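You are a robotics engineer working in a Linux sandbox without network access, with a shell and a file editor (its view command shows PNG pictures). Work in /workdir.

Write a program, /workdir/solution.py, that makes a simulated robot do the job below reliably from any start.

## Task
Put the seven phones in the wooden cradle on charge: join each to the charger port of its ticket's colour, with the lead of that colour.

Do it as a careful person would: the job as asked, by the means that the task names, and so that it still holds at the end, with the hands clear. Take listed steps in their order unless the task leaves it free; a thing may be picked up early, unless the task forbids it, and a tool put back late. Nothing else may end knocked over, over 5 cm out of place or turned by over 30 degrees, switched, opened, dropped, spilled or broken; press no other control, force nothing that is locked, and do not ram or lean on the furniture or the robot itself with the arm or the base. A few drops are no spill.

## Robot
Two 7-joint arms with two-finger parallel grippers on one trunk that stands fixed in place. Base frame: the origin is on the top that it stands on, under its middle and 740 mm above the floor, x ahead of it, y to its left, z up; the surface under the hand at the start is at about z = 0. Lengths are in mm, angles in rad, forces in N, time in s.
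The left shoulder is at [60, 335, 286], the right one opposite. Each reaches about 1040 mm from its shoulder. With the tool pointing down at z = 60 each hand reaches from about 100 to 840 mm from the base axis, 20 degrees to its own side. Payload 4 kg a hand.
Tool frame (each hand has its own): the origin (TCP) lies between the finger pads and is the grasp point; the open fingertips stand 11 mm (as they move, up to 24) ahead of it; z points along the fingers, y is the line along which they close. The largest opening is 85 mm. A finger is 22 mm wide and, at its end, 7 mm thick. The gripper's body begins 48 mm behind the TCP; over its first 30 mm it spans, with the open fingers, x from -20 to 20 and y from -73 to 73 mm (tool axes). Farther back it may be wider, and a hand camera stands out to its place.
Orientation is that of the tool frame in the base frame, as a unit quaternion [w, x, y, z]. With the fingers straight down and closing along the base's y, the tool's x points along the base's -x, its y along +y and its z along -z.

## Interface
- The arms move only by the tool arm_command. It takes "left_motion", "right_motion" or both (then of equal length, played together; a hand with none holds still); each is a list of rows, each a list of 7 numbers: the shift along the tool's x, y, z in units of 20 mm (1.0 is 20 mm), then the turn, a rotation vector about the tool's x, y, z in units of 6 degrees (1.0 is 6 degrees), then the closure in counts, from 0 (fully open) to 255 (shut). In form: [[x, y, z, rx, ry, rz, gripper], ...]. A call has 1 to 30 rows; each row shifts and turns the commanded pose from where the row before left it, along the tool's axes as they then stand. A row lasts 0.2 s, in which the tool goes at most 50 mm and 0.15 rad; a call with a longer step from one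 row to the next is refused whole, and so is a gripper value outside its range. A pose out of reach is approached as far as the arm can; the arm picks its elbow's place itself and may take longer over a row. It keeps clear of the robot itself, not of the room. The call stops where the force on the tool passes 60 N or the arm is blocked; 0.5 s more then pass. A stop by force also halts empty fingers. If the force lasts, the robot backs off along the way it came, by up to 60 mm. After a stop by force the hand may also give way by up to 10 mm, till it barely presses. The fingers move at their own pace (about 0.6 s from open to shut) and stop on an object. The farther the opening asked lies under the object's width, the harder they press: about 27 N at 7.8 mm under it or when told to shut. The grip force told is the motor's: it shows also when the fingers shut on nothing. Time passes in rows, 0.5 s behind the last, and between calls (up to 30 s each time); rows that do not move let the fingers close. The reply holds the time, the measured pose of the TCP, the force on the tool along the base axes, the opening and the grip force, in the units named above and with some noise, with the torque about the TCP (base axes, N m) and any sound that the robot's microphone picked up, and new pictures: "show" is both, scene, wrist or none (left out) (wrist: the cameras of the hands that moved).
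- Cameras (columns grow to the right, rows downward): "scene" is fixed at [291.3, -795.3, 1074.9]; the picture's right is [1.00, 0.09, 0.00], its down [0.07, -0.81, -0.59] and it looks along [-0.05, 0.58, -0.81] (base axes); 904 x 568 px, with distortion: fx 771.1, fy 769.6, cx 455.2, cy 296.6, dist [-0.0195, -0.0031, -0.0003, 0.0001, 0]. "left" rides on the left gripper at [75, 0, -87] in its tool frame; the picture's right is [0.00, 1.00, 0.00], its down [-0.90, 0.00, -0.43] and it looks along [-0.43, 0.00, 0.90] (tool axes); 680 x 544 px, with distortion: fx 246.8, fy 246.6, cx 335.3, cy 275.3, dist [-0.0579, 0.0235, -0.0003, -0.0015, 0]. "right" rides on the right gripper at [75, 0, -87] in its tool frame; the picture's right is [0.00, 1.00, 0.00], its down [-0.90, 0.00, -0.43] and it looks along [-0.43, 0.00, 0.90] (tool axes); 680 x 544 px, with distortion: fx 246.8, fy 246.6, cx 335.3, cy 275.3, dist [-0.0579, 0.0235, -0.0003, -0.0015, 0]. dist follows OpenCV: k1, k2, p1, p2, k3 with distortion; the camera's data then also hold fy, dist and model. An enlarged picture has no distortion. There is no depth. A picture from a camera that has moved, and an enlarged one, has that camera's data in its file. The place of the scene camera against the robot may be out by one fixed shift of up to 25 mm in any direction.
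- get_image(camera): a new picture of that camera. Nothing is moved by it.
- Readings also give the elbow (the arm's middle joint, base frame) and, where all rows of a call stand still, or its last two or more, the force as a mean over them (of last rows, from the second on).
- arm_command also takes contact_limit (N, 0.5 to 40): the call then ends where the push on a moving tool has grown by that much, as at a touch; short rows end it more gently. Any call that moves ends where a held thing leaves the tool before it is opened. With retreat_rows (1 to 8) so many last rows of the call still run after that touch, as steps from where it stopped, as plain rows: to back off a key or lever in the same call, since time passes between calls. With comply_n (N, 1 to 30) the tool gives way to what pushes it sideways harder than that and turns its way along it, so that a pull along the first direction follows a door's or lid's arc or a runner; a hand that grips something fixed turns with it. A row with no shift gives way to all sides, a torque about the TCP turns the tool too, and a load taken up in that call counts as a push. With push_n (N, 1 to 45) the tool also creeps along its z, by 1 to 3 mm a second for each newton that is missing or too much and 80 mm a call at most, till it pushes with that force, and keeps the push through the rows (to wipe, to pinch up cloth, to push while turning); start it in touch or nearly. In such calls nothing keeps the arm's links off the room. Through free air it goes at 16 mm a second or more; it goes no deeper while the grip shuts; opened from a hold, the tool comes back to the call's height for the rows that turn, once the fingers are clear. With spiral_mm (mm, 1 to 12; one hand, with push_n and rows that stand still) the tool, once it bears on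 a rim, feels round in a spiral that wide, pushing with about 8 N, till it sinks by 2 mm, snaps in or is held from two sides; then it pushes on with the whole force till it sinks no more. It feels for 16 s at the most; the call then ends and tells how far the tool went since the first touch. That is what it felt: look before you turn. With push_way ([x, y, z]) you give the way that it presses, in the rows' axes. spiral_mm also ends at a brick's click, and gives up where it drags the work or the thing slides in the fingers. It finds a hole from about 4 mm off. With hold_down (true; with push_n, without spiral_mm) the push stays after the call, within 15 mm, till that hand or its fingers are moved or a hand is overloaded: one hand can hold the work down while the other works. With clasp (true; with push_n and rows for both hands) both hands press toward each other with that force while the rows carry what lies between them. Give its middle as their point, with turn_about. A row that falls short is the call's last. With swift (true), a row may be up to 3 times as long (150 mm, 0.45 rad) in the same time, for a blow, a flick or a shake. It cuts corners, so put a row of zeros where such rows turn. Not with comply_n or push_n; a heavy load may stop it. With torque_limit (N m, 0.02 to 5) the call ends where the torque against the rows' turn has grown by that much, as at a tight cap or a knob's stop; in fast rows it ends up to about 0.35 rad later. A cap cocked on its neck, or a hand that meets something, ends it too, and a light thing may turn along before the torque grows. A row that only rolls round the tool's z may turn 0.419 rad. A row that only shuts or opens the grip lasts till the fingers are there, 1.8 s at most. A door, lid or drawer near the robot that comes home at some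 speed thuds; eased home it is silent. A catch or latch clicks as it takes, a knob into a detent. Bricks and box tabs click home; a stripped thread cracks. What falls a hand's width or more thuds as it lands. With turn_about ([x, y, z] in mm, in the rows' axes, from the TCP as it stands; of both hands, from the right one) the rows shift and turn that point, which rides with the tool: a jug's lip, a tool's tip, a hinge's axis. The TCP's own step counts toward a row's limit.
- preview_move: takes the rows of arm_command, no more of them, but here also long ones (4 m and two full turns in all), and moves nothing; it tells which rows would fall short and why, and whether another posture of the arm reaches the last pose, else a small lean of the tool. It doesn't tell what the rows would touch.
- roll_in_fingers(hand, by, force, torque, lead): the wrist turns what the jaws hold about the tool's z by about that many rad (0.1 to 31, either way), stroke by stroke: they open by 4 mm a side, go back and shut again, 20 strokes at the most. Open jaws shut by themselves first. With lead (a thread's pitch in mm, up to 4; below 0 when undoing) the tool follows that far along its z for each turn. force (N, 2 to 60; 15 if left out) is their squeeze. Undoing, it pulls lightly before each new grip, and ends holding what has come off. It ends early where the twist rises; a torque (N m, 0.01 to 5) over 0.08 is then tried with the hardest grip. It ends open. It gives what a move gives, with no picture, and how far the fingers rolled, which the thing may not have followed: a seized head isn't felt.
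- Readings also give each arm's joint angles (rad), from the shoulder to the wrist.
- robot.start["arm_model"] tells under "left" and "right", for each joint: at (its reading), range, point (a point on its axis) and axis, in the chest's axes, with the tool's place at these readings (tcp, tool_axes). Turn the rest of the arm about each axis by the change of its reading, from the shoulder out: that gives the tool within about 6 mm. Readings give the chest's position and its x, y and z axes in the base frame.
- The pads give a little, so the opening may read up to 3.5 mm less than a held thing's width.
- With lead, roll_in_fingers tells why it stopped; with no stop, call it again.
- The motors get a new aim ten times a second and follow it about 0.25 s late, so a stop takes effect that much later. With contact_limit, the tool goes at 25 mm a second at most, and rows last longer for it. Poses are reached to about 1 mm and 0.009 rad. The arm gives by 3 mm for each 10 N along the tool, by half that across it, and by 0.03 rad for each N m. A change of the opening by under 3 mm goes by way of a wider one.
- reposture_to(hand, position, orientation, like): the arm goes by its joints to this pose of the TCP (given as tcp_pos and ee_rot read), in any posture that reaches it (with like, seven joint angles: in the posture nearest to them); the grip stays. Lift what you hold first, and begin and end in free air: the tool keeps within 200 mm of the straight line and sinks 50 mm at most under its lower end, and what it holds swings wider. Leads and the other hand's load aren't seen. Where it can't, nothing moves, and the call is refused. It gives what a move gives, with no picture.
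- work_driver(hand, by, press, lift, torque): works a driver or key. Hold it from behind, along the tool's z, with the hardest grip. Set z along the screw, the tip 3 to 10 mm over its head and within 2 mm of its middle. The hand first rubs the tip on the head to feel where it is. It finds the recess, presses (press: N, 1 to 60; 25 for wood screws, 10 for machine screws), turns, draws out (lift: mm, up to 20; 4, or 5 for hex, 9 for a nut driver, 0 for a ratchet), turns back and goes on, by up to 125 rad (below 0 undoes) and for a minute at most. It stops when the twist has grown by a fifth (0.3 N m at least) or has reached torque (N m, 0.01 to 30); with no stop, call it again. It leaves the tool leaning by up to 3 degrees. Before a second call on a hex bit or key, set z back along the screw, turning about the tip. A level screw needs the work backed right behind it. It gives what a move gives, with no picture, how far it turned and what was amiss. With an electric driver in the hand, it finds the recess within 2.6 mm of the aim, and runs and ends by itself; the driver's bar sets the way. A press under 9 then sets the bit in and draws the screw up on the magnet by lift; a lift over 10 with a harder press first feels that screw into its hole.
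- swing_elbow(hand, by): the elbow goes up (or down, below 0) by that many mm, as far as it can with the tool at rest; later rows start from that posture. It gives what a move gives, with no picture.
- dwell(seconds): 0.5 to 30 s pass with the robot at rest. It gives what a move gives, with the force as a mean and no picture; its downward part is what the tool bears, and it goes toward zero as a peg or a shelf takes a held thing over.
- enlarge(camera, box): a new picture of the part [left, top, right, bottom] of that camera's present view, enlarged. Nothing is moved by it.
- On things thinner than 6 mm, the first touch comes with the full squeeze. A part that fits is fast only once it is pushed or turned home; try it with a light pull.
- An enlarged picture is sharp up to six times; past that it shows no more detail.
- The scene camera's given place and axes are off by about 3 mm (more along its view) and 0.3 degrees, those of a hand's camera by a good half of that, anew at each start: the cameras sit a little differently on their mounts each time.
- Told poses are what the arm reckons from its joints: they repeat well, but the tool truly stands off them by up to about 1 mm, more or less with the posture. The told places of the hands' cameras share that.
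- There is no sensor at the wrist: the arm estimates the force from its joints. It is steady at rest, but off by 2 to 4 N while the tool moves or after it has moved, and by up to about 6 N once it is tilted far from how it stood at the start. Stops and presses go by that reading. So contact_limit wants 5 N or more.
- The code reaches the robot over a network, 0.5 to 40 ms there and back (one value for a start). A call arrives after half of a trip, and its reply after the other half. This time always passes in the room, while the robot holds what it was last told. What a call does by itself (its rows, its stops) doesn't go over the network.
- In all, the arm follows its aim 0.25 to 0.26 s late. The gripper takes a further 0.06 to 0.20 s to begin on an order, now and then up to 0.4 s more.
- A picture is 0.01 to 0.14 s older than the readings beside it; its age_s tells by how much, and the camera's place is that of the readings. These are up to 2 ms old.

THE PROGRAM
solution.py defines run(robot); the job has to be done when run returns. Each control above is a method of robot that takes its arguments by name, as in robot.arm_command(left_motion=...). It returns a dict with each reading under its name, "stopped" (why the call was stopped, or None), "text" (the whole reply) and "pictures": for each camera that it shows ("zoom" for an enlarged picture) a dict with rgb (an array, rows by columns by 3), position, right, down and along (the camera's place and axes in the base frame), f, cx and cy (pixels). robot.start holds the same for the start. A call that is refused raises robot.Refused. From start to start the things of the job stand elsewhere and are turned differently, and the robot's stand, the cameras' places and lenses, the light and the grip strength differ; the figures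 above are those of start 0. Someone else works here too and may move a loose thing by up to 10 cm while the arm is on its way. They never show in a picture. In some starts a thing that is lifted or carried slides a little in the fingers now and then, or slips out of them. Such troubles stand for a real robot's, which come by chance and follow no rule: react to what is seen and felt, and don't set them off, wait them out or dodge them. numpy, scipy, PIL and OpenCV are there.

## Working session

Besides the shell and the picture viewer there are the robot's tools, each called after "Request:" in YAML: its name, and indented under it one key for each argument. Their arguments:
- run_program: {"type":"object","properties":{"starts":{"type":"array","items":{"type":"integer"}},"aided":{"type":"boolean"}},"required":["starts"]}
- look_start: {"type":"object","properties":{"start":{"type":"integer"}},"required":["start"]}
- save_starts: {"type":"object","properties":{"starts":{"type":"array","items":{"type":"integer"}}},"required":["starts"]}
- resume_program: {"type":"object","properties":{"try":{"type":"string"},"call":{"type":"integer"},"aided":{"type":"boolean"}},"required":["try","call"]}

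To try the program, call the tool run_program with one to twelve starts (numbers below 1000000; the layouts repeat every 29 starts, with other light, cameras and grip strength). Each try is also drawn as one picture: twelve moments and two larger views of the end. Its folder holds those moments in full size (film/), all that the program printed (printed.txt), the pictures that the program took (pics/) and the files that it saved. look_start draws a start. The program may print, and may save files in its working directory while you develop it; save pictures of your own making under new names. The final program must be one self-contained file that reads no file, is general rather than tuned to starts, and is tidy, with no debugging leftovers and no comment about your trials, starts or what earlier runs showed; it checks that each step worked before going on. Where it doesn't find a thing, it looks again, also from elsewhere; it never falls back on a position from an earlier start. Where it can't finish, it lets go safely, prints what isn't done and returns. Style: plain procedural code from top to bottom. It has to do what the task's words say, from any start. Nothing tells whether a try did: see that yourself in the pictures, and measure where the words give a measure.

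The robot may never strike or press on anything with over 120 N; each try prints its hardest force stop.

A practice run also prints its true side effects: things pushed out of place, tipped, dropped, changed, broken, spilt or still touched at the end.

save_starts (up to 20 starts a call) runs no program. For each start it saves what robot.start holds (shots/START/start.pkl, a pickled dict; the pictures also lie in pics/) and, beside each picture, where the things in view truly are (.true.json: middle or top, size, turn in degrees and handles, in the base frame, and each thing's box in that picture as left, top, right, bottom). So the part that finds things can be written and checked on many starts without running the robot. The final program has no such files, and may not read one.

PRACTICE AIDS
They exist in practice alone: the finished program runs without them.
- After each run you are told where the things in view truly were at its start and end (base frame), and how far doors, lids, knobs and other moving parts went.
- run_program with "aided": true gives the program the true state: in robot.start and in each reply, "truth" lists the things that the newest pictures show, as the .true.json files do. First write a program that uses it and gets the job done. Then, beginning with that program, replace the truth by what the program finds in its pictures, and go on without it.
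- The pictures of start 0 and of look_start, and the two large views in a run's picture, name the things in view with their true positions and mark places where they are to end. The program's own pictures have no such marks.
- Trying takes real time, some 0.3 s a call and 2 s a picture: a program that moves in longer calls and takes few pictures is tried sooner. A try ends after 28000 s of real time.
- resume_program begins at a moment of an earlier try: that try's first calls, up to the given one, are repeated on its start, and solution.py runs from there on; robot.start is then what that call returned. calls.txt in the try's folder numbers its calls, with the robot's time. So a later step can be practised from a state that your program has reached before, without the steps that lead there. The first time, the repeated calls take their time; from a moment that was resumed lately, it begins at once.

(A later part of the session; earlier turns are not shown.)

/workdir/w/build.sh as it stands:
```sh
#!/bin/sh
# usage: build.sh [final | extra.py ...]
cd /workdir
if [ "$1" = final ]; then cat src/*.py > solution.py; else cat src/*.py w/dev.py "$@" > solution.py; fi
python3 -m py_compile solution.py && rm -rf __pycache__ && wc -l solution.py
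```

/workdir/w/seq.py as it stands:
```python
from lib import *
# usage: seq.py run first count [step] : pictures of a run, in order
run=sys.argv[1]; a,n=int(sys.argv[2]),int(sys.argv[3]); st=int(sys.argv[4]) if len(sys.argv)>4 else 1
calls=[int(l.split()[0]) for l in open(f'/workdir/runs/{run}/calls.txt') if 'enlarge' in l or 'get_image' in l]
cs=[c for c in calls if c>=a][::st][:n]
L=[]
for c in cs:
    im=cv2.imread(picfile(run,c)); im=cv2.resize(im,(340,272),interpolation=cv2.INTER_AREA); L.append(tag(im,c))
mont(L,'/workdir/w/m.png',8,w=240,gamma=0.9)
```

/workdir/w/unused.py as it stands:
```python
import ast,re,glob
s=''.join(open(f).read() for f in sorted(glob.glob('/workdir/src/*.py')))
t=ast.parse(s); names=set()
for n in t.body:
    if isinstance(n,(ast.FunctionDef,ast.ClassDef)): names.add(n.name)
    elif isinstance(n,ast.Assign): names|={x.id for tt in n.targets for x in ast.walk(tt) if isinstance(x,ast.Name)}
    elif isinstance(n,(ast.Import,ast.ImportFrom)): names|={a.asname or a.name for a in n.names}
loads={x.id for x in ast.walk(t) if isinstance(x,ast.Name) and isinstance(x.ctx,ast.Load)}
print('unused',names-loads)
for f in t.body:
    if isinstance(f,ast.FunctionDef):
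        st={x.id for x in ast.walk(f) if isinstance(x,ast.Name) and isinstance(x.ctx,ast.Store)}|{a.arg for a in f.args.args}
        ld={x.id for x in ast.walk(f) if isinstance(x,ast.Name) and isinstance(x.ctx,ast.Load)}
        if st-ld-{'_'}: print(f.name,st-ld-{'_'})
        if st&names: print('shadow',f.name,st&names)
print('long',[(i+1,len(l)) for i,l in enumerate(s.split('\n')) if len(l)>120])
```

View /workdir/w/m.png

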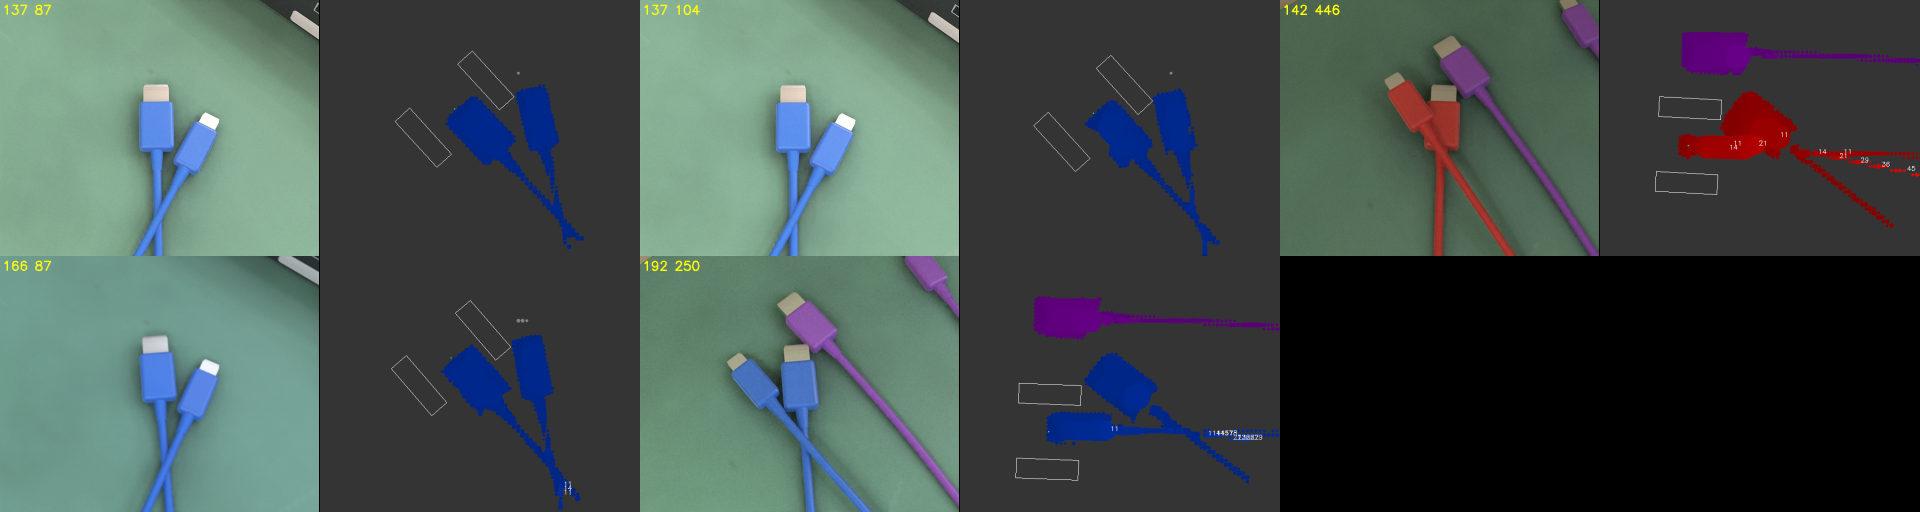

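```bash
cd /workdir; python3 w/unused.py; w/build.sh final; diff solution.py w/final_049.py; cp solution.py w/final_051.py
```

```text
unused {'run'}
long []
1390 solution.py
879c879
<     for back, rise, gap, left in itertools.product((5, 2, 10, -6, -12), (0, 3.6), (3.5, 1.8), (0, -1.5, 1.5)):
---
>     for back, rise, gap, left in itertools.product((5, 2, 10, -6), (0, 3.6), (3.5, 1.8), (0, -1.5, 1.5)):
```

Request:
run_program:
  starts: [253,282,257,258,250,237,252,232,233,234,235,239]
  aided: false

```text
start 253: the program ran to its end; ended at 1187 s after 705 calls; force stops 0; side effects: none; picture: runs/051_start253/film.png
truly, at the start (base frame, mm): blue charging lead middle [248.0, 156.0, 3.0]; blue wide plug middle [346.0, 176.0, 4.0], turned -89.0 degrees; blue narrow plug middle [340.0, 136.0, 4.0], turned -90.0 degrees; yellow charging lead middle [204.0, 360.0, 2.0]; yellow wide plug middle [298.0, 336.0, 4.0], turned -116.0 degrees; yellow narrow plug middle [280.0, 301.0, 4.0], turned -116.0 degrees; red charging lead middle [224.0, 261.0, 2.0]; red wide plug middle [321.0, 253.0, 4.0], turned -107.0 degrees; red narrow plug middle [308.0, 215.0, 4.0], turned -107.0 degrees; white charging lead middle [254.0, -14.0, 2.0]; white wide plug middle [345.0, 22.0, 4.0], turned -80.0 degrees; white narrow plug middle [350.0, -18.0, 4.0], turned -80.0 degrees; green charging lead middle [206.0, -71.0, 2.0]; green wide plug middle [302.0, -53.0, 4.0], turned -91.0 degrees; green narrow plug middle [300.0, -93.0, 4.0], turned -91.0 degrees; purple charging lead middle [240.0, 104.0, 4.0]
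truly, at the end (base frame, mm): blue charging lead middle [343.0, 254.0, 56.0]; blue wide plug middle [388.0, 180.0, 26.0], turned -90.0 degrees; blue narrow plug middle [457.0, 308.0, 73.0], turned -90.0 degrees; yellow charging lead middle [351.0, 203.0, 29.0]; yellow wide plug middle [388.0, 230.0, 26.0], turned -90.0 degrees; yellow narrow plug middle [458.0, 232.0, 73.0], turned -90.0 degrees; red charging lead middle [343.0, 135.0, 58.0]; red wide plug middle [388.0, 80.0, 26.0], turned -90.0 degrees; red narrow plug middle [457.0, 156.0, 73.0], turned -90.0 degrees; white charging lead middle [345.0, 94.0, 28.0]; white wide plug middle [388.0, 130.0, 26.0], turned -90.0 degrees; white narrow plug middle [457.0, 80.0, 73.0], turned -90.0 degrees; green charging lead middle [342.0, -21.0, 61.0]; green wide plug middle [389.0, -70.0, 26.0], turned -90.0 degrees; green narrow plug middle [457.0, 4.0, 73.0], turned -90.0 degrees; purple charging lead middle [340.0, -31.0, 30.0]
Setback: the grip on the blue lead missed
Setback: the grip on the blue lead missed
Setback: the grip on the blue lead missed
Setback: no plug of the yellow lead was found that can be gripped

start 282: the program ran to its end; ended at 1037 s after 621 calls; force stops 0; side effects: none; picture: runs/051_start282/film.png
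truly, at the start (base frame, mm): blue charging lead middle [248.0, 156.0, 3.0]; blue wide plug middle [346.0, 176.0, 4.0], turned -89.0 degrees; blue narrow plug middle [340.0, 136.0, 4.0], turned -90.0 degrees; yellow charging lead middle [204.0, 360.0, 2.0]; yellow wide plug middle [298.0, 336.0, 4.0], turned -116.0 degrees; yellow narrow plug middle [280.0, 301.0, 4.0], turned -116.0 degrees; red charging lead middle [224.0, 261.0, 2.0]; red wide plug middle [321.0, 253.0, 4.0], turned -107.0 degrees; red narrow plug middle [308.0, 215.0, 4.0], turned -107.0 degrees; white charging lead middle [254.0, -14.0, 2.0]; white wide plug middle [345.0, 22.0, 4.0], turned -80.0 degrees; white narrow plug middle [350.0, -18.0, 4.0], turned -80.0 degrees; green charging lead middle [206.0, -71.0, 2.0]; green wide plug middle [302.0, -53.0, 4.0], turned -91.0 degrees; green narrow plug middle [300.0, -93.0, 4.0], turned -91.0 degrees; purple charging lead middle [240.0, 104.0, 4.0]
truly, at the end (base frame, mm): blue charging lead middle [342.0, 257.0, 52.0]; blue wide plug middle [388.0, 180.0, 27.0], turned -90.0 degrees; blue narrow plug middle [457.0, 308.0, 73.0], turned -90.0 degrees; yellow charging lead middle [350.0, 203.0, 30.0]; yellow wide plug middle [388.0, 230.0, 26.0], turned -90.0 degrees; yellow narrow plug middle [457.0, 232.0, 73.0], turned -89.0 degrees; red charging lead middle [343.0, 136.0, 57.0]; red wide plug middle [388.0, 80.0, 26.0], turned -90.0 degrees; red narrow plug middle [457.0, 157.0, 73.0], turned -90.0 degrees; white charging lead middle [351.0, 89.0, 28.0]; white wide plug middle [388.0, 130.0, 26.0], turned -90.0 degrees; white narrow plug middle [457.0, 79.0, 74.0], turned -90.0 degrees; green charging lead middle [342.0, -22.0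, 62.0]; green wide plug middle [389.0, -70.0, 26.0], turned -90.0 degrees; green narrow plug middle [457.0, 4.0, 73.0], turned -90.0 degrees; purple charging lead middle [341.0, -33.0, 31.0]

start 257: the program ran to its end; ended at 1008 s after 598 calls; force stops 0; side effects: none; picture: runs/051_start257/film.png
truly, at the start (base frame, mm): blue charging lead middle [220.0, 123.0, 2.0]; blue wide plug middle [318.0, 129.0, 4.0], turned -98.0 degrees; blue narrow plug middle [311.0, 90.0, 4.0], turned -98.0 degrees; yellow charging lead middle [207.0, 243.0, 3.0]; yellow wide plug middle [279.0, 308.0, 4.0], turned -58.0 degrees; yellow narrow plug middle [293.0, 285.0, 4.0], turned -53.0 degrees; red charging lead middle [231.0, 189.0, 3.0]; red wide plug middle [328.0, 208.0, 4.0], turned -89.0 degrees; red narrow plug middle [325.0, 170.0, 4.0], turned -90.0 degrees; white charging lead middle [200.0, -46.0, 2.0]; white wide plug middle [296.0, -26.0, 4.0], turned -90.0 degrees; white narrow plug middle [294.0, -66.0, 4.0], turned -90.0 degrees; green charging lead middle [196.0, -109.0, 2.0]; green wide plug middle [293.0, -97.0, 4.0], turned -95.0 degrees; green narrow plug middle [288.0, -137.0, 4.0], turned -95.0 degrees; purple charging lead middle [222.0, 52.0, 2.0]
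truly, at the end (base frame, mm): blue charging lead middle [294.0, 206.0, 54.0]; blue wide plug middle [338.0, 130.0, 26.0], turned -90.0 degrees; blue narrow plug middle [407.0, 258.0, 73.0], turned -90.0 degrees; yellow charging lead middle [296.0, 210.0, 63.0]; yellow wide plug middle [338.0, 180.0, 26.0], turned 90.0 degrees; yellow narrow plug middle [407.0, 183.0, 73.0], turned 89.0 degrees; red charging lead middle [292.0, 86.0, 57.0]; red wide plug middle [338.0, 30.0, 26.0], turned -90.0 degrees; red narrow plug middle [407.0, 105.0, 73.0], turned -90.0 degrees; white charging lead middle [301.0, 39.0, 28.0]; white wide plug middle [338.0, 80.0, 26.0], turned -90.0 degrees; white narrow plug middle [407.0, 29.0, 74.0], turned -90.0 degrees; green charging lead middle [292.0, -69.0, 60.0]; green wide plug middle [339.0, -120.0, 26.0], turned -90.0 degrees; green narrow plug middle [407.0, -46.0, 73.0], turned -90.0 degrees; purple charging lead middle [291.0, -83.0, 30.0]

start 258: the program ran to its end; ended at 993 s after 601 calls; force stops 0; side effects: none; picture: runs/051_start258/film.png
truly, at the start (base frame, mm): blue charging lead middle [240.0, 109.0, 3.0]; blue wide plug middle [336.0, 128.0, 5.0], turned -91.0 degrees; blue narrow plug middle [335.0, 88.0, 4.0], turned -91.0 degrees; yellow charging lead middle [372.0, 352.0, 2.0]; yellow wide plug middle [463.0, 317.0, 4.0], turned -123.0 degrees; yellow narrow plug middle [441.0, 284.0, 4.0], turned -123.0 degrees; red charging lead middle [263.0, 155.0, 3.0]; red wide plug middle [345.0, 206.0, 4.0], turned -69.0 degrees; red narrow plug middle [358.0, 169.0, 4.0], turned -70.0 degrees; white charging lead middle [250.0, -46.0, 2.0]; white wide plug middle [346.0, -26.0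, 4.0], turned -90.0 degrees; white narrow plug middle [344.0, -66.0, 4.0], turned -90.0 degrees; green charging lead middle [232.0, -134.0, 2.0]; green wide plug middle [326.0, -107.0, 4.0], turned -86.0 degrees; green narrow plug middle [328.0, -147.0, 4.0], turned -86.0 degrees; purple charging lead middle [205.0, 35.0, 2.0]
truly, at the end (base frame, mm): blue charging lead middle [345.0, 208.0, 50.0]; blue wide plug middle [388.0, 130.0, 26.0], turned -90.0 degrees; blue narrow plug middle [457.0, 257.0, 73.0], turned -89.0 degrees; yellow charging lead middle [350.0, 154.0, 29.0]; yellow wide plug middle [388.0, 180.0, 26.0], turned -90.0 degrees; yellow narrow plug middle [457.0, 182.0, 73.0], turned -90.0 degrees; red charging lead middle [343.0, 85.0, 57.0]; red wide plug middle [389.0, 30.0, 26.0], turned -90.0 degrees; red narrow plug middle [457.0, 106.0, 73.0], turned -90.0 degrees; white charging lead middle [351.0, 39.0, 29.0]; white wide plug middle [388.0, 80.0, 26.0], turned -90.0 degrees; white narrow plug middle [457.0, 29.0, 74.0], turned -90.0 degrees; green charging lead middle [343.0, -67.0, 60.0]; green wide plug middle [388.0, -120.0, 27.0], turned -90.0 degrees; green narrow plug middle [458.0, -46.0, 73.0], turned -90.0 degrees; purple charging lead middle [342.0, -83.0, 30.0]

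start 250: the program ran to its end; ended at 937 s after 565 calls; force stops 0; side effects: none; picture: runs/051_start250/film.png
truly, at the start (base frame, mm): blue charging lead middle [277.0, 107.0, 2.0]; blue wide plug middle [374.0, 121.0, 4.0], turned -93.0 degrees; blue narrow plug middle [370.0, 81.0, 4.0], turned -93.0 degrees; yellow charging lead middle [241.0, 283.0, 4.0]; yellow wide plug middle [333.0, 318.0, 4.0], turned -81.0 degrees; yellow narrow plug middle [338.0, 269.0, 6.0], turned -86.0 degrees; red charging lead middle [261.0, 232.0, 2.0]; red wide plug middle [357.0, 228.0, 4.0], turned -105.0 degrees; red narrow plug middle [349.0, 189.0, 4.0], turned -105.0 degrees; white charging lead middle [271.0, -44.0, 2.0]; white wide plug middle [368.0, -30.0, 4.0], turned -94.0 degrees; white narrow plug middle [364.0, -70.0, 4.0], turned -94.0 degrees; green charging lead middle [185.0, -72.0, 2.0]; green wide plug middle [279.0, -100.0, 4.0], turned -119.0 degrees; green narrow plug middle [259.0, -134.0, 4.0], turned -119.0 degrees; purple charging lead middle [205.0, 46.0, 2.0]
truly, at the end (base frame, mm): blue charging lead middle [345.0, 208.0, 50.0]; blue wide plug middle [389.0, 130.0, 26.0], turned -90.0 degrees; blue narrow plug middle [458.0, 258.0, 73.0], turned -90.0 degrees; yellow charging lead middle [351.0, 153.0, 29.0]; yellow wide plug middle [389.0, 180.0, 26.0], turned -90.0 degrees; yellow narrow plug middle [457.0, 181.0, 73.0], turned -90.0 degrees; red charging lead middle [343.0, 85.0, 58.0]; red wide plug middle [389.0, 30.0, 26.0], turned -90.0 degrees; red narrow plug middle [458.0, 105.0, 73.0], turned -90.0 degrees; white charging lead middle [345.0, 43.0, 28.0]; white wide plug middle [389.0, 80.0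, 26.0], turned -90.0 degrees; white narrow plug middle [457.0, 30.0, 73.0], turned -90.0 degrees; green charging lead middle [341.0, -74.0, 61.0]; green wide plug middle [388.0, -120.0, 25.0], turned -90.0 degrees; green narrow plug middle [457.0, -46.0, 73.0], turned -90.0 degrees; purple charging lead middle [341.0, -82.0, 31.0]

start 237: the program ran to its end; ended at 944 s after 568 calls; force stops 0; side effects: none; picture: runs/051_start237/film.png
truly, at the start (base frame, mm): blue charging lead middle [221.0, 10.0, 2.0]; blue wide plug middle [317.0, 27.0, 4.0], turned -91.0 degrees; blue narrow plug middle [315.0, -13.0, 4.0], turned -91.0 degrees; yellow charging lead middle [168.0, 110.0, 3.0]; yellow wide plug middle [241.0, 176.0, 4.0], turned -58.0 degrees; yellow narrow plug middle [259.0, 141.0, 4.0], turned -59.0 degrees; red charging lead middle [163.0, 54.0, 2.0]; red wide plug middle [251.0, 95.0, 4.0], turned -75.0 degrees; red narrow plug middle [260.0, 58.0, 4.0], turned -77.0 degrees; white charging lead middle [197.0, -148.0, 2.0]; white wide plug middle [292.0, -124.0, 4.0], turned -88.0 degrees; white narrow plug middle [292.0, -164.0, 4.0], turned -88.0 degrees; green charging lead middle [172.0, -235.0, 2.0]; green wide plug middle [265.0, -205.0, 4.0], turned -84.0 degrees; green narrow plug middle [268.0, -244.0, 4.0], turned -84.0 degrees; purple charging lead middle [193.0, -75.0, 2.0]
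truly, at the end (base frame, mm): blue charging lead middle [295.0, 108.0, 50.0]; blue wide plug middle [339.0, 30.0, 26.0], turned -90.0 degrees; blue narrow plug middle [407.0, 158.0, 73.0], turned -90.0 degrees; yellow charging lead middle [301.0, 53.0, 29.0]; yellow wide plug middle [338.0, 80.0, 26.0], turned -90.0 degrees; yellow narrow plug middle [407.0, 82.0, 73.0], turned -89.0 degrees; red charging lead middle [293.0, -15.0, 57.0]; red wide plug middle [339.0, -70.0, 26.0], turned -90.0 degrees; red narrow plug middle [407.0, 6.0, 73.0], turned -90.0 degrees; white charging lead middle [295.0, -57.0, 28.0]; white wide plug middle [339.0, -20.0, 26.0], turned -90.0 degrees; white narrow plug middle [407.0, -70.0, 73.0], turned -91.0 degrees; green charging lead middle [292.0, -168.0, 60.0]; green wide plug middle [339.0, -220.0, 26.0], turned -90.0 degrees; green narrow plug middle [408.0, -146.0, 73.0], turned -90.0 degrees; purple charging lead middle [292.0, -183.0, 30.0]

start 252: the program ran to its end; ended at 941 s after 569 calls; force stops 0; side effects: none; picture: runs/051_start252/film.png
truly, at the start (base frame, mm): blue charging lead middle [159.0, -7.0, 2.0]; blue wide plug middle [251.0, 25.0, 4.0], turned -83.0 degrees; blue narrow plug middle [255.0, -15.0, 4.0], turned -83.0 degrees; yellow charging lead middle [214.0, 188.0, 2.0]; yellow wide plug middle [312.0, 183.0, 4.0], turned -105.0 degrees; yellow narrow plug middle [300.0, 145.0, 4.0], turned -105.0 degrees; red charging lead middle [234.0, 55.0, 2.0]; red wide plug middle [326.0, 87.0, 4.0], turned -83.0 degrees; red narrow plug middle [330.0, 47.0, 4.0], turned -83.0 degrees; white charging lead middle [203.0, -158.0, 2.0]; white wide plug middle [295.0, -123.0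, 4.0], turned -81.0 degrees; white narrow plug middle [299.0, -163.0, 4.0], turned -81.0 degrees; green charging lead middle [216.0, -253.0, 2.0]; green wide plug middle [301.0, -204.0, 4.0], turned -72.0 degrees; green narrow plug middle [312.0, -243.0, 4.0], turned -72.0 degrees; purple charging lead middle [215.0, -45.0, 2.0]
truly, at the end (base frame, mm): blue charging lead middle [295.0, 108.0, 50.0]; blue wide plug middle [338.0, 30.0, 26.0], turned -90.0 degrees; blue narrow plug middle [407.0, 158.0, 73.0], turned -90.0 degrees; yellow charging lead middle [301.0, 53.0, 29.0]; yellow wide plug middle [338.0, 80.0, 26.0], turned -90.0 degrees; yellow narrow plug middle [407.0, 82.0, 73.0], turned -90.0 degrees; red charging lead middle [293.0, -16.0, 58.0]; red wide plug middle [339.0, -70.0, 26.0], turned -90.0 degrees; red narrow plug middle [407.0, 6.0, 73.0], turned -90.0 degrees; white charging lead middle [295.0, -56.0, 28.0]; white wide plug middle [338.0, -20.0, 26.0], turned -90.0 degrees; white narrow plug middle [408.0, -70.0, 73.0], turned -91.0 degrees; green charging lead middle [293.0, -166.0, 58.0]; green wide plug middle [339.0, -220.0, 26.0], turned -90.0 degrees; green narrow plug middle [407.0, -147.0, 73.0], turned -90.0 degrees; purple charging lead middle [308.0, -196.0, 28.0]

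start 232: the program ran to its end; ended at 1094 s after 651 calls; force stops 0; side effects: none; picture: runs/051_start232/film.png
truly, at the start (base frame, mm): blue charging lead middle [214.0, 42.0, 3.0]; blue wide plug middle [305.0, 76.0, 4.0], turned -81.0 degrees; blue narrow plug middle [310.0, 37.0, 4.0], turned -81.0 degrees; yellow charging lead middle [223.0, 264.0, 2.0]; yellow wide plug middle [315.0, 231.0, 4.0], turned -122.0 degrees; yellow narrow plug middle [293.0, 198.0, 4.0], turned -122.0 degrees; red charging lead middle [276.0, 129.0, 2.0]; red wide plug middle [370.0, 156.0, 4.0], turned -86.0 degrees; red narrow plug middle [372.0, 116.0, 4.0], turned -86.0 degrees; white charging lead middle [263.0, -84.0, 2.0]; white wide plug middle [360.0, -77.0, 4.0], turned -98.0 degrees; white narrow plug middle [353.0, -116.0, 4.0], turned -98.0 degrees; green charging lead middle [248.0, -165.0, 2.0]; green wide plug middle [345.0, -153.0, 4.0], turned -95.0 degrees; green narrow plug middle [340.0, -193.0, 4.0], turned -95.0 degrees; purple charging lead middle [285.0, 39.0, 2.0]
truly, at the end (base frame, mm): blue charging lead middle [345.0, 158.0, 50.0]; blue wide plug middle [388.0, 80.0, 26.0], turned -90.0 degrees; blue narrow plug middle [457.0, 208.0, 73.0], turned -90.0 degrees; yellow charging lead middle [351.0, 103.0, 29.0]; yellow wide plug middle [388.0, 130.0, 26.0], turned -90.0 degrees; yellow narrow plug middle [457.0, 132.0, 73.0], turned -90.0 degrees; red charging lead middle [343.0, 35.0, 57.0]; red wide plug middle [389.0, -20.0, 26.0], turned -90.0 degrees; red narrow plug middle [457.0, 56.0, 73.0], turned -90.0 degrees; white charging lead middle [351.0, -11.0, 28.0]; white wide plug middle [388.0, 30.0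, 26.0], turned -90.0 degrees; white narrow plug middle [457.0, -20.0, 74.0], turned -90.0 degrees; green charging lead middle [342.0, -120.0, 61.0]; green wide plug middle [389.0, -170.0, 26.0], turned -90.0 degrees; green narrow plug middle [458.0, -96.0, 73.0], turned -90.0 degrees; purple charging lead middle [342.0, -133.0, 30.0]

start 233: the program ran to its end; ended at 1133 s after 669 calls; force stops 0; side effects: none; picture: runs/051_start233/film.png
truly, at the start (base frame, mm): blue charging lead middle [231.0, 171.0, 2.0]; blue wide plug middle [328.0, 174.0, 4.0], turned -100.0 degrees; blue narrow plug middle [323.0, 151.0, 4.0], turned -89.0 degrees; yellow charging lead middle [241.0, 295.0, 2.0]; yellow wide plug middle [328.0, 339.0, 4.0], turned -74.0 degrees; yellow narrow plug middle [337.0, 301.0, 4.0], turned -74.0 degrees; red charging lead middle [179.0, 224.0, 2.0]; red wide plug middle [271.0, 257.0, 4.0], turned -81.0 degrees; red narrow plug middle [276.0, 217.0, 4.0], turned -83.0 degrees; white charging lead middle [266.0, -14.0, 2.0]; white wide plug middle [357.0, 23.0, 4.0], turned -80.0 degrees; white narrow plug middle [363.0, -17.0, 4.0], turned -80.0 degrees; green charging lead middle [213.0, -78.0, 2.0]; green wide plug middle [308.0, -58.0, 4.0], turned -90.0 degrees; green narrow plug middle [307.0, -98.0, 4.0], turned -90.0 degrees; purple charging lead middle [281.0, 110.0, 2.0]
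truly, at the end (base frame, mm): blue charging lead middle [343.0, 257.0, 52.0]; blue wide plug middle [388.0, 180.0, 26.0], turned -90.0 degrees; blue narrow plug middle [457.0, 308.0, 73.0], turned -90.0 degrees; yellow charging lead middle [351.0, 203.0, 29.0]; yellow wide plug middle [389.0, 230.0, 26.0], turned -90.0 degrees; yellow narrow plug middle [457.0, 231.0, 73.0], turned -89.0 degrees; red charging lead middle [343.0, 135.0, 57.0]; red wide plug middle [389.0, 80.0, 26.0], turned -90.0 degrees; red narrow plug middle [457.0, 155.0, 73.0], turned -90.0 degrees; white charging lead middle [351.0, 89.0, 28.0]; white wide plug middle [389.0, 130.0, 26.0], turned -90.0 degrees; white narrow plug middle [457.0, 79.0, 74.0], turned -90.0 degrees; green charging lead middle [342.0, -18.0, 59.0]; green wide plug middle [389.0, -70.0, 26.0], turned -90.0 degrees; green narrow plug middle [457.0, 4.0, 73.0], turned -90.0 degrees; purple charging lead middle [341.0, -33.0, 30.0]

start 234: the program ran to its end; ended at 1007 s after 599 calls; force stops 0; side effects: none; picture: runs/051_start234/film.png
truly, at the start (base frame, mm): blue charging lead middle [242.0, 137.0, 2.0]; blue wide plug middle [333.0, 173.0, 4.0], turned -81.0 degrees; blue narrow plug middle [338.0, 133.0, 4.0], turned -81.0 degrees; yellow charging lead middle [302.0, 355.0, 2.0]; yellow wide plug middle [397.0, 332.0, 4.0], turned -115.0 degrees; yellow narrow plug middle [379.0, 297.0, 4.0], turned -115.0 degrees; red charging lead middle [280.0, 210.0, 2.0]; red wide plug middle [368.0, 253.0, 4.0], turned -76.0 degrees; red narrow plug middle [376.0, 214.0, 4.0], turned -76.0 degrees; white charging lead middle [232.0, 5.0, 2.0]; white wide plug middle [328.0, 25.0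, 4.0], turned -90.0 degrees; white narrow plug middle [327.0, -15.0, 4.0], turned -90.0 degrees; green charging lead middle [270.0, -82.0, 2.0]; green wide plug middle [363.0, -52.0, 4.0], turned -84.0 degrees; green narrow plug middle [366.0, -92.0, 4.0], turned -84.0 degrees; purple charging lead middle [252.0, 71.0, 2.0]
truly, at the end (base frame, mm): blue charging lead middle [345.0, 258.0, 50.0]; blue wide plug middle [388.0, 180.0, 26.0], turned -90.0 degrees; blue narrow plug middle [457.0, 308.0, 73.0], turned -90.0 degrees; yellow charging lead middle [351.0, 203.0, 29.0]; yellow wide plug middle [389.0, 230.0, 26.0], turned -90.0 degrees; yellow narrow plug middle [457.0, 231.0, 73.0], turned -90.0 degrees; red charging lead middle [343.0, 135.0, 58.0]; red wide plug middle [388.0, 80.0, 26.0], turned -90.0 degrees; red narrow plug middle [458.0, 156.0, 73.0], turned -90.0 degrees; white charging lead middle [351.0, 89.0, 28.0]; white wide plug middle [389.0, 130.0, 26.0], turned -90.0 degrees; white narrow plug middle [457.0, 79.0, 74.0], turned -90.0 degrees; green charging lead middle [342.0, -19.0, 60.0]; green wide plug middle [388.0, -70.0, 26.0], turned -90.0 degrees; green narrow plug middle [457.0, 4.0, 73.0], turned -90.0 degrees; purple charging lead middle [341.0, -33.0, 30.0]

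start 235: the program ran to its end; ended at 905 s after 562 calls; force stops 0; side effects: none; picture: runs/051_start235/film.png
truly, at the start (base frame, mm): blue charging lead middle [217.0, 124.0, 2.0]; blue wide plug middle [315.0, 125.0, 4.0], turned -101.0 degrees; blue narrow plug middle [306.0, 86.0, 4.0], turned -101.0 degrees; yellow charging lead middle [255.0, 251.0, 2.0]; yellow wide plug middle [348.0, 281.0, 4.0], turned -84.0 degrees; yellow narrow plug middle [351.0, 241.0, 4.0], turned -84.0 degrees; red charging lead middle [234.0, 190.0, 2.0]; red wide plug middle [331.0, 201.0, 4.0], turned -95.0 degrees; red narrow plug middle [326.0, 161.0, 4.0], turned -95.0 degrees; white charging lead middle [255.0, -62.0, 2.0]; white wide plug middle [346.0, -27.0, 4.0], turned -81.0 degrees; white narrow plug middle [351.0, -67.0, 4.0], turned -81.0 degrees; green charging lead middle [250.0, -120.0, 2.0]; green wide plug middle [347.0, -102.0, 4.0], turned -90.0 degrees; green narrow plug middle [343.0, -142.0, 4.0], turned -92.0 degrees; purple charging lead middle [250.0, 30.0, 2.0]
truly, at the end (base frame, mm): blue charging lead middle [345.0, 208.0, 50.0]; blue wide plug middle [389.0, 130.0, 26.0], turned -90.0 degrees; blue narrow plug middle [457.0, 258.0, 73.0], turned -90.0 degrees; yellow charging lead middle [351.0, 153.0, 29.0]; yellow wide plug middle [388.0, 180.0, 26.0], turned -90.0 degrees; yellow narrow plug middle [457.0, 181.0, 73.0], turned -90.0 degrees; red charging lead middle [343.0, 86.0, 56.0]; red wide plug middle [389.0, 30.0, 26.0], turned -90.0 degrees; red narrow plug middle [457.0, 106.0, 73.0], turned -90.0 degrees; white charging lead middle [351.0, 39.0, 29.0]; white wide plug middle [389.0, 80.0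, 26.0], turned -90.0 degrees; white narrow plug middle [457.0, 29.0, 74.0], turned -90.0 degrees; green charging lead middle [342.0, -68.0, 59.0]; green wide plug middle [389.0, -120.0, 26.0], turned -90.0 degrees; green narrow plug middle [458.0, -46.0, 73.0], turned -90.0 degrees; purple charging lead middle [341.0, -83.0, 30.0]

start 239: the program ran to its end; ended at 1011 s after 603 calls; force stops 0; side effects: none; picture: runs/051_start239/film.png
truly, at the start (base frame, mm): blue charging lead middle [234.0, 1.0, 2.0]; blue wide plug middle [330.0, 23.0, 4.0], turned -89.0 degrees; blue narrow plug middle [329.0, -17.0, 4.0], turned -89.0 degrees; yellow charging lead middle [266.0, 114.0, 3.0]; yellow wide plug middle [331.0, 187.0, 4.0], turned -54.0 degrees; yellow narrow plug middle [353.0, 154.0, 4.0], turned -53.0 degrees; red charging lead middle [249.0, 89.0, 4.0]; red wide plug middle [344.0, 76.0, 5.0], turned -108.0 degrees; red narrow plug middle [338.0, 60.0, 4.0], turned -98.0 degrees; white charging lead middle [198.0, -150.0, 2.0]; white wide plug middle [295.0, -138.0, 4.0], turned -95.0 degrees; white narrow plug middle [290.0, -178.0, 4.0], turned -95.0 degrees; green charging lead middle [279.0, -211.0, 2.0]; green wide plug middle [364.0, -161.0, 4.0], turned -79.0 degrees; green narrow plug middle [371.0, -200.0, 4.0], turned -79.0 degrees; purple charging lead middle [265.0, -88.0, 2.0]
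truly, at the end (base frame, mm): blue charging lead middle [345.0, 108.0, 49.0]; blue wide plug middle [388.0, 30.0, 26.0], turned -90.0 degrees; blue narrow plug middle [457.0, 158.0, 73.0], turned -90.0 degrees; yellow charging lead middle [352.0, 53.0, 29.0]; yellow wide plug middle [388.0, 80.0, 26.0], turned -90.0 degrees; yellow narrow plug middle [457.0, 82.0, 73.0], turned -89.0 degrees; red charging lead middle [342.0, -16.0, 58.0]; red wide plug middle [389.0, -70.0, 26.0], turned -90.0 degrees; red narrow plug middle [457.0, 6.0, 73.0], turned -90.0 degrees; white charging lead middle [354.0, -60.0, 26.0]; white wide plug middle [389.0, -20.0, 26.0], turned -90.0 degrees; white narrow plug middle [457.0, -70.0, 73.0], turned -90.0 degrees; green charging lead middle [344.0, -180.0, 64.0]; green wide plug middle [389.0, -220.0, 26.0], turned -90.0 degrees; green narrow plug middle [457.0, -146.0, 73.0], turned -90.0 degrees; purple charging lead middle [340.0, -187.0, 34.0]
```

```bash
cd /workdir; python3 w/endf.py 051 253 282 257 258; cp w/m.png w/m1.png; python3 w/endf.py 051 250 237 252 232; cp w/m.png w/m2.png;  python3 w/endf.py 051 233 234 235 239; cp w/m.png w/m3.png; python3 w/seq.py 051_start253 76 64
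```

```text
051_start253 pictures used 14 | 0 not done
051_start257 pictures used 14 | 0 not done
051_start258 pictures used 14 | 0 not done
051_start282 pictures used 14 | 0 not done
051_start232 pictures used 14 | 0 not done
051_start237 pictures used 14 | 0 not done
051_start250 pictures used 14 | 0 not done
051_start252 pictures used 14 | 0 not done
051_start233 pictures used 14 | 0 not done
051_start234 pictures used 14 | 0 not done
051_start235 pictures used 14 | 0 not done
051_start239 pictures used 15 | 0 not done
```

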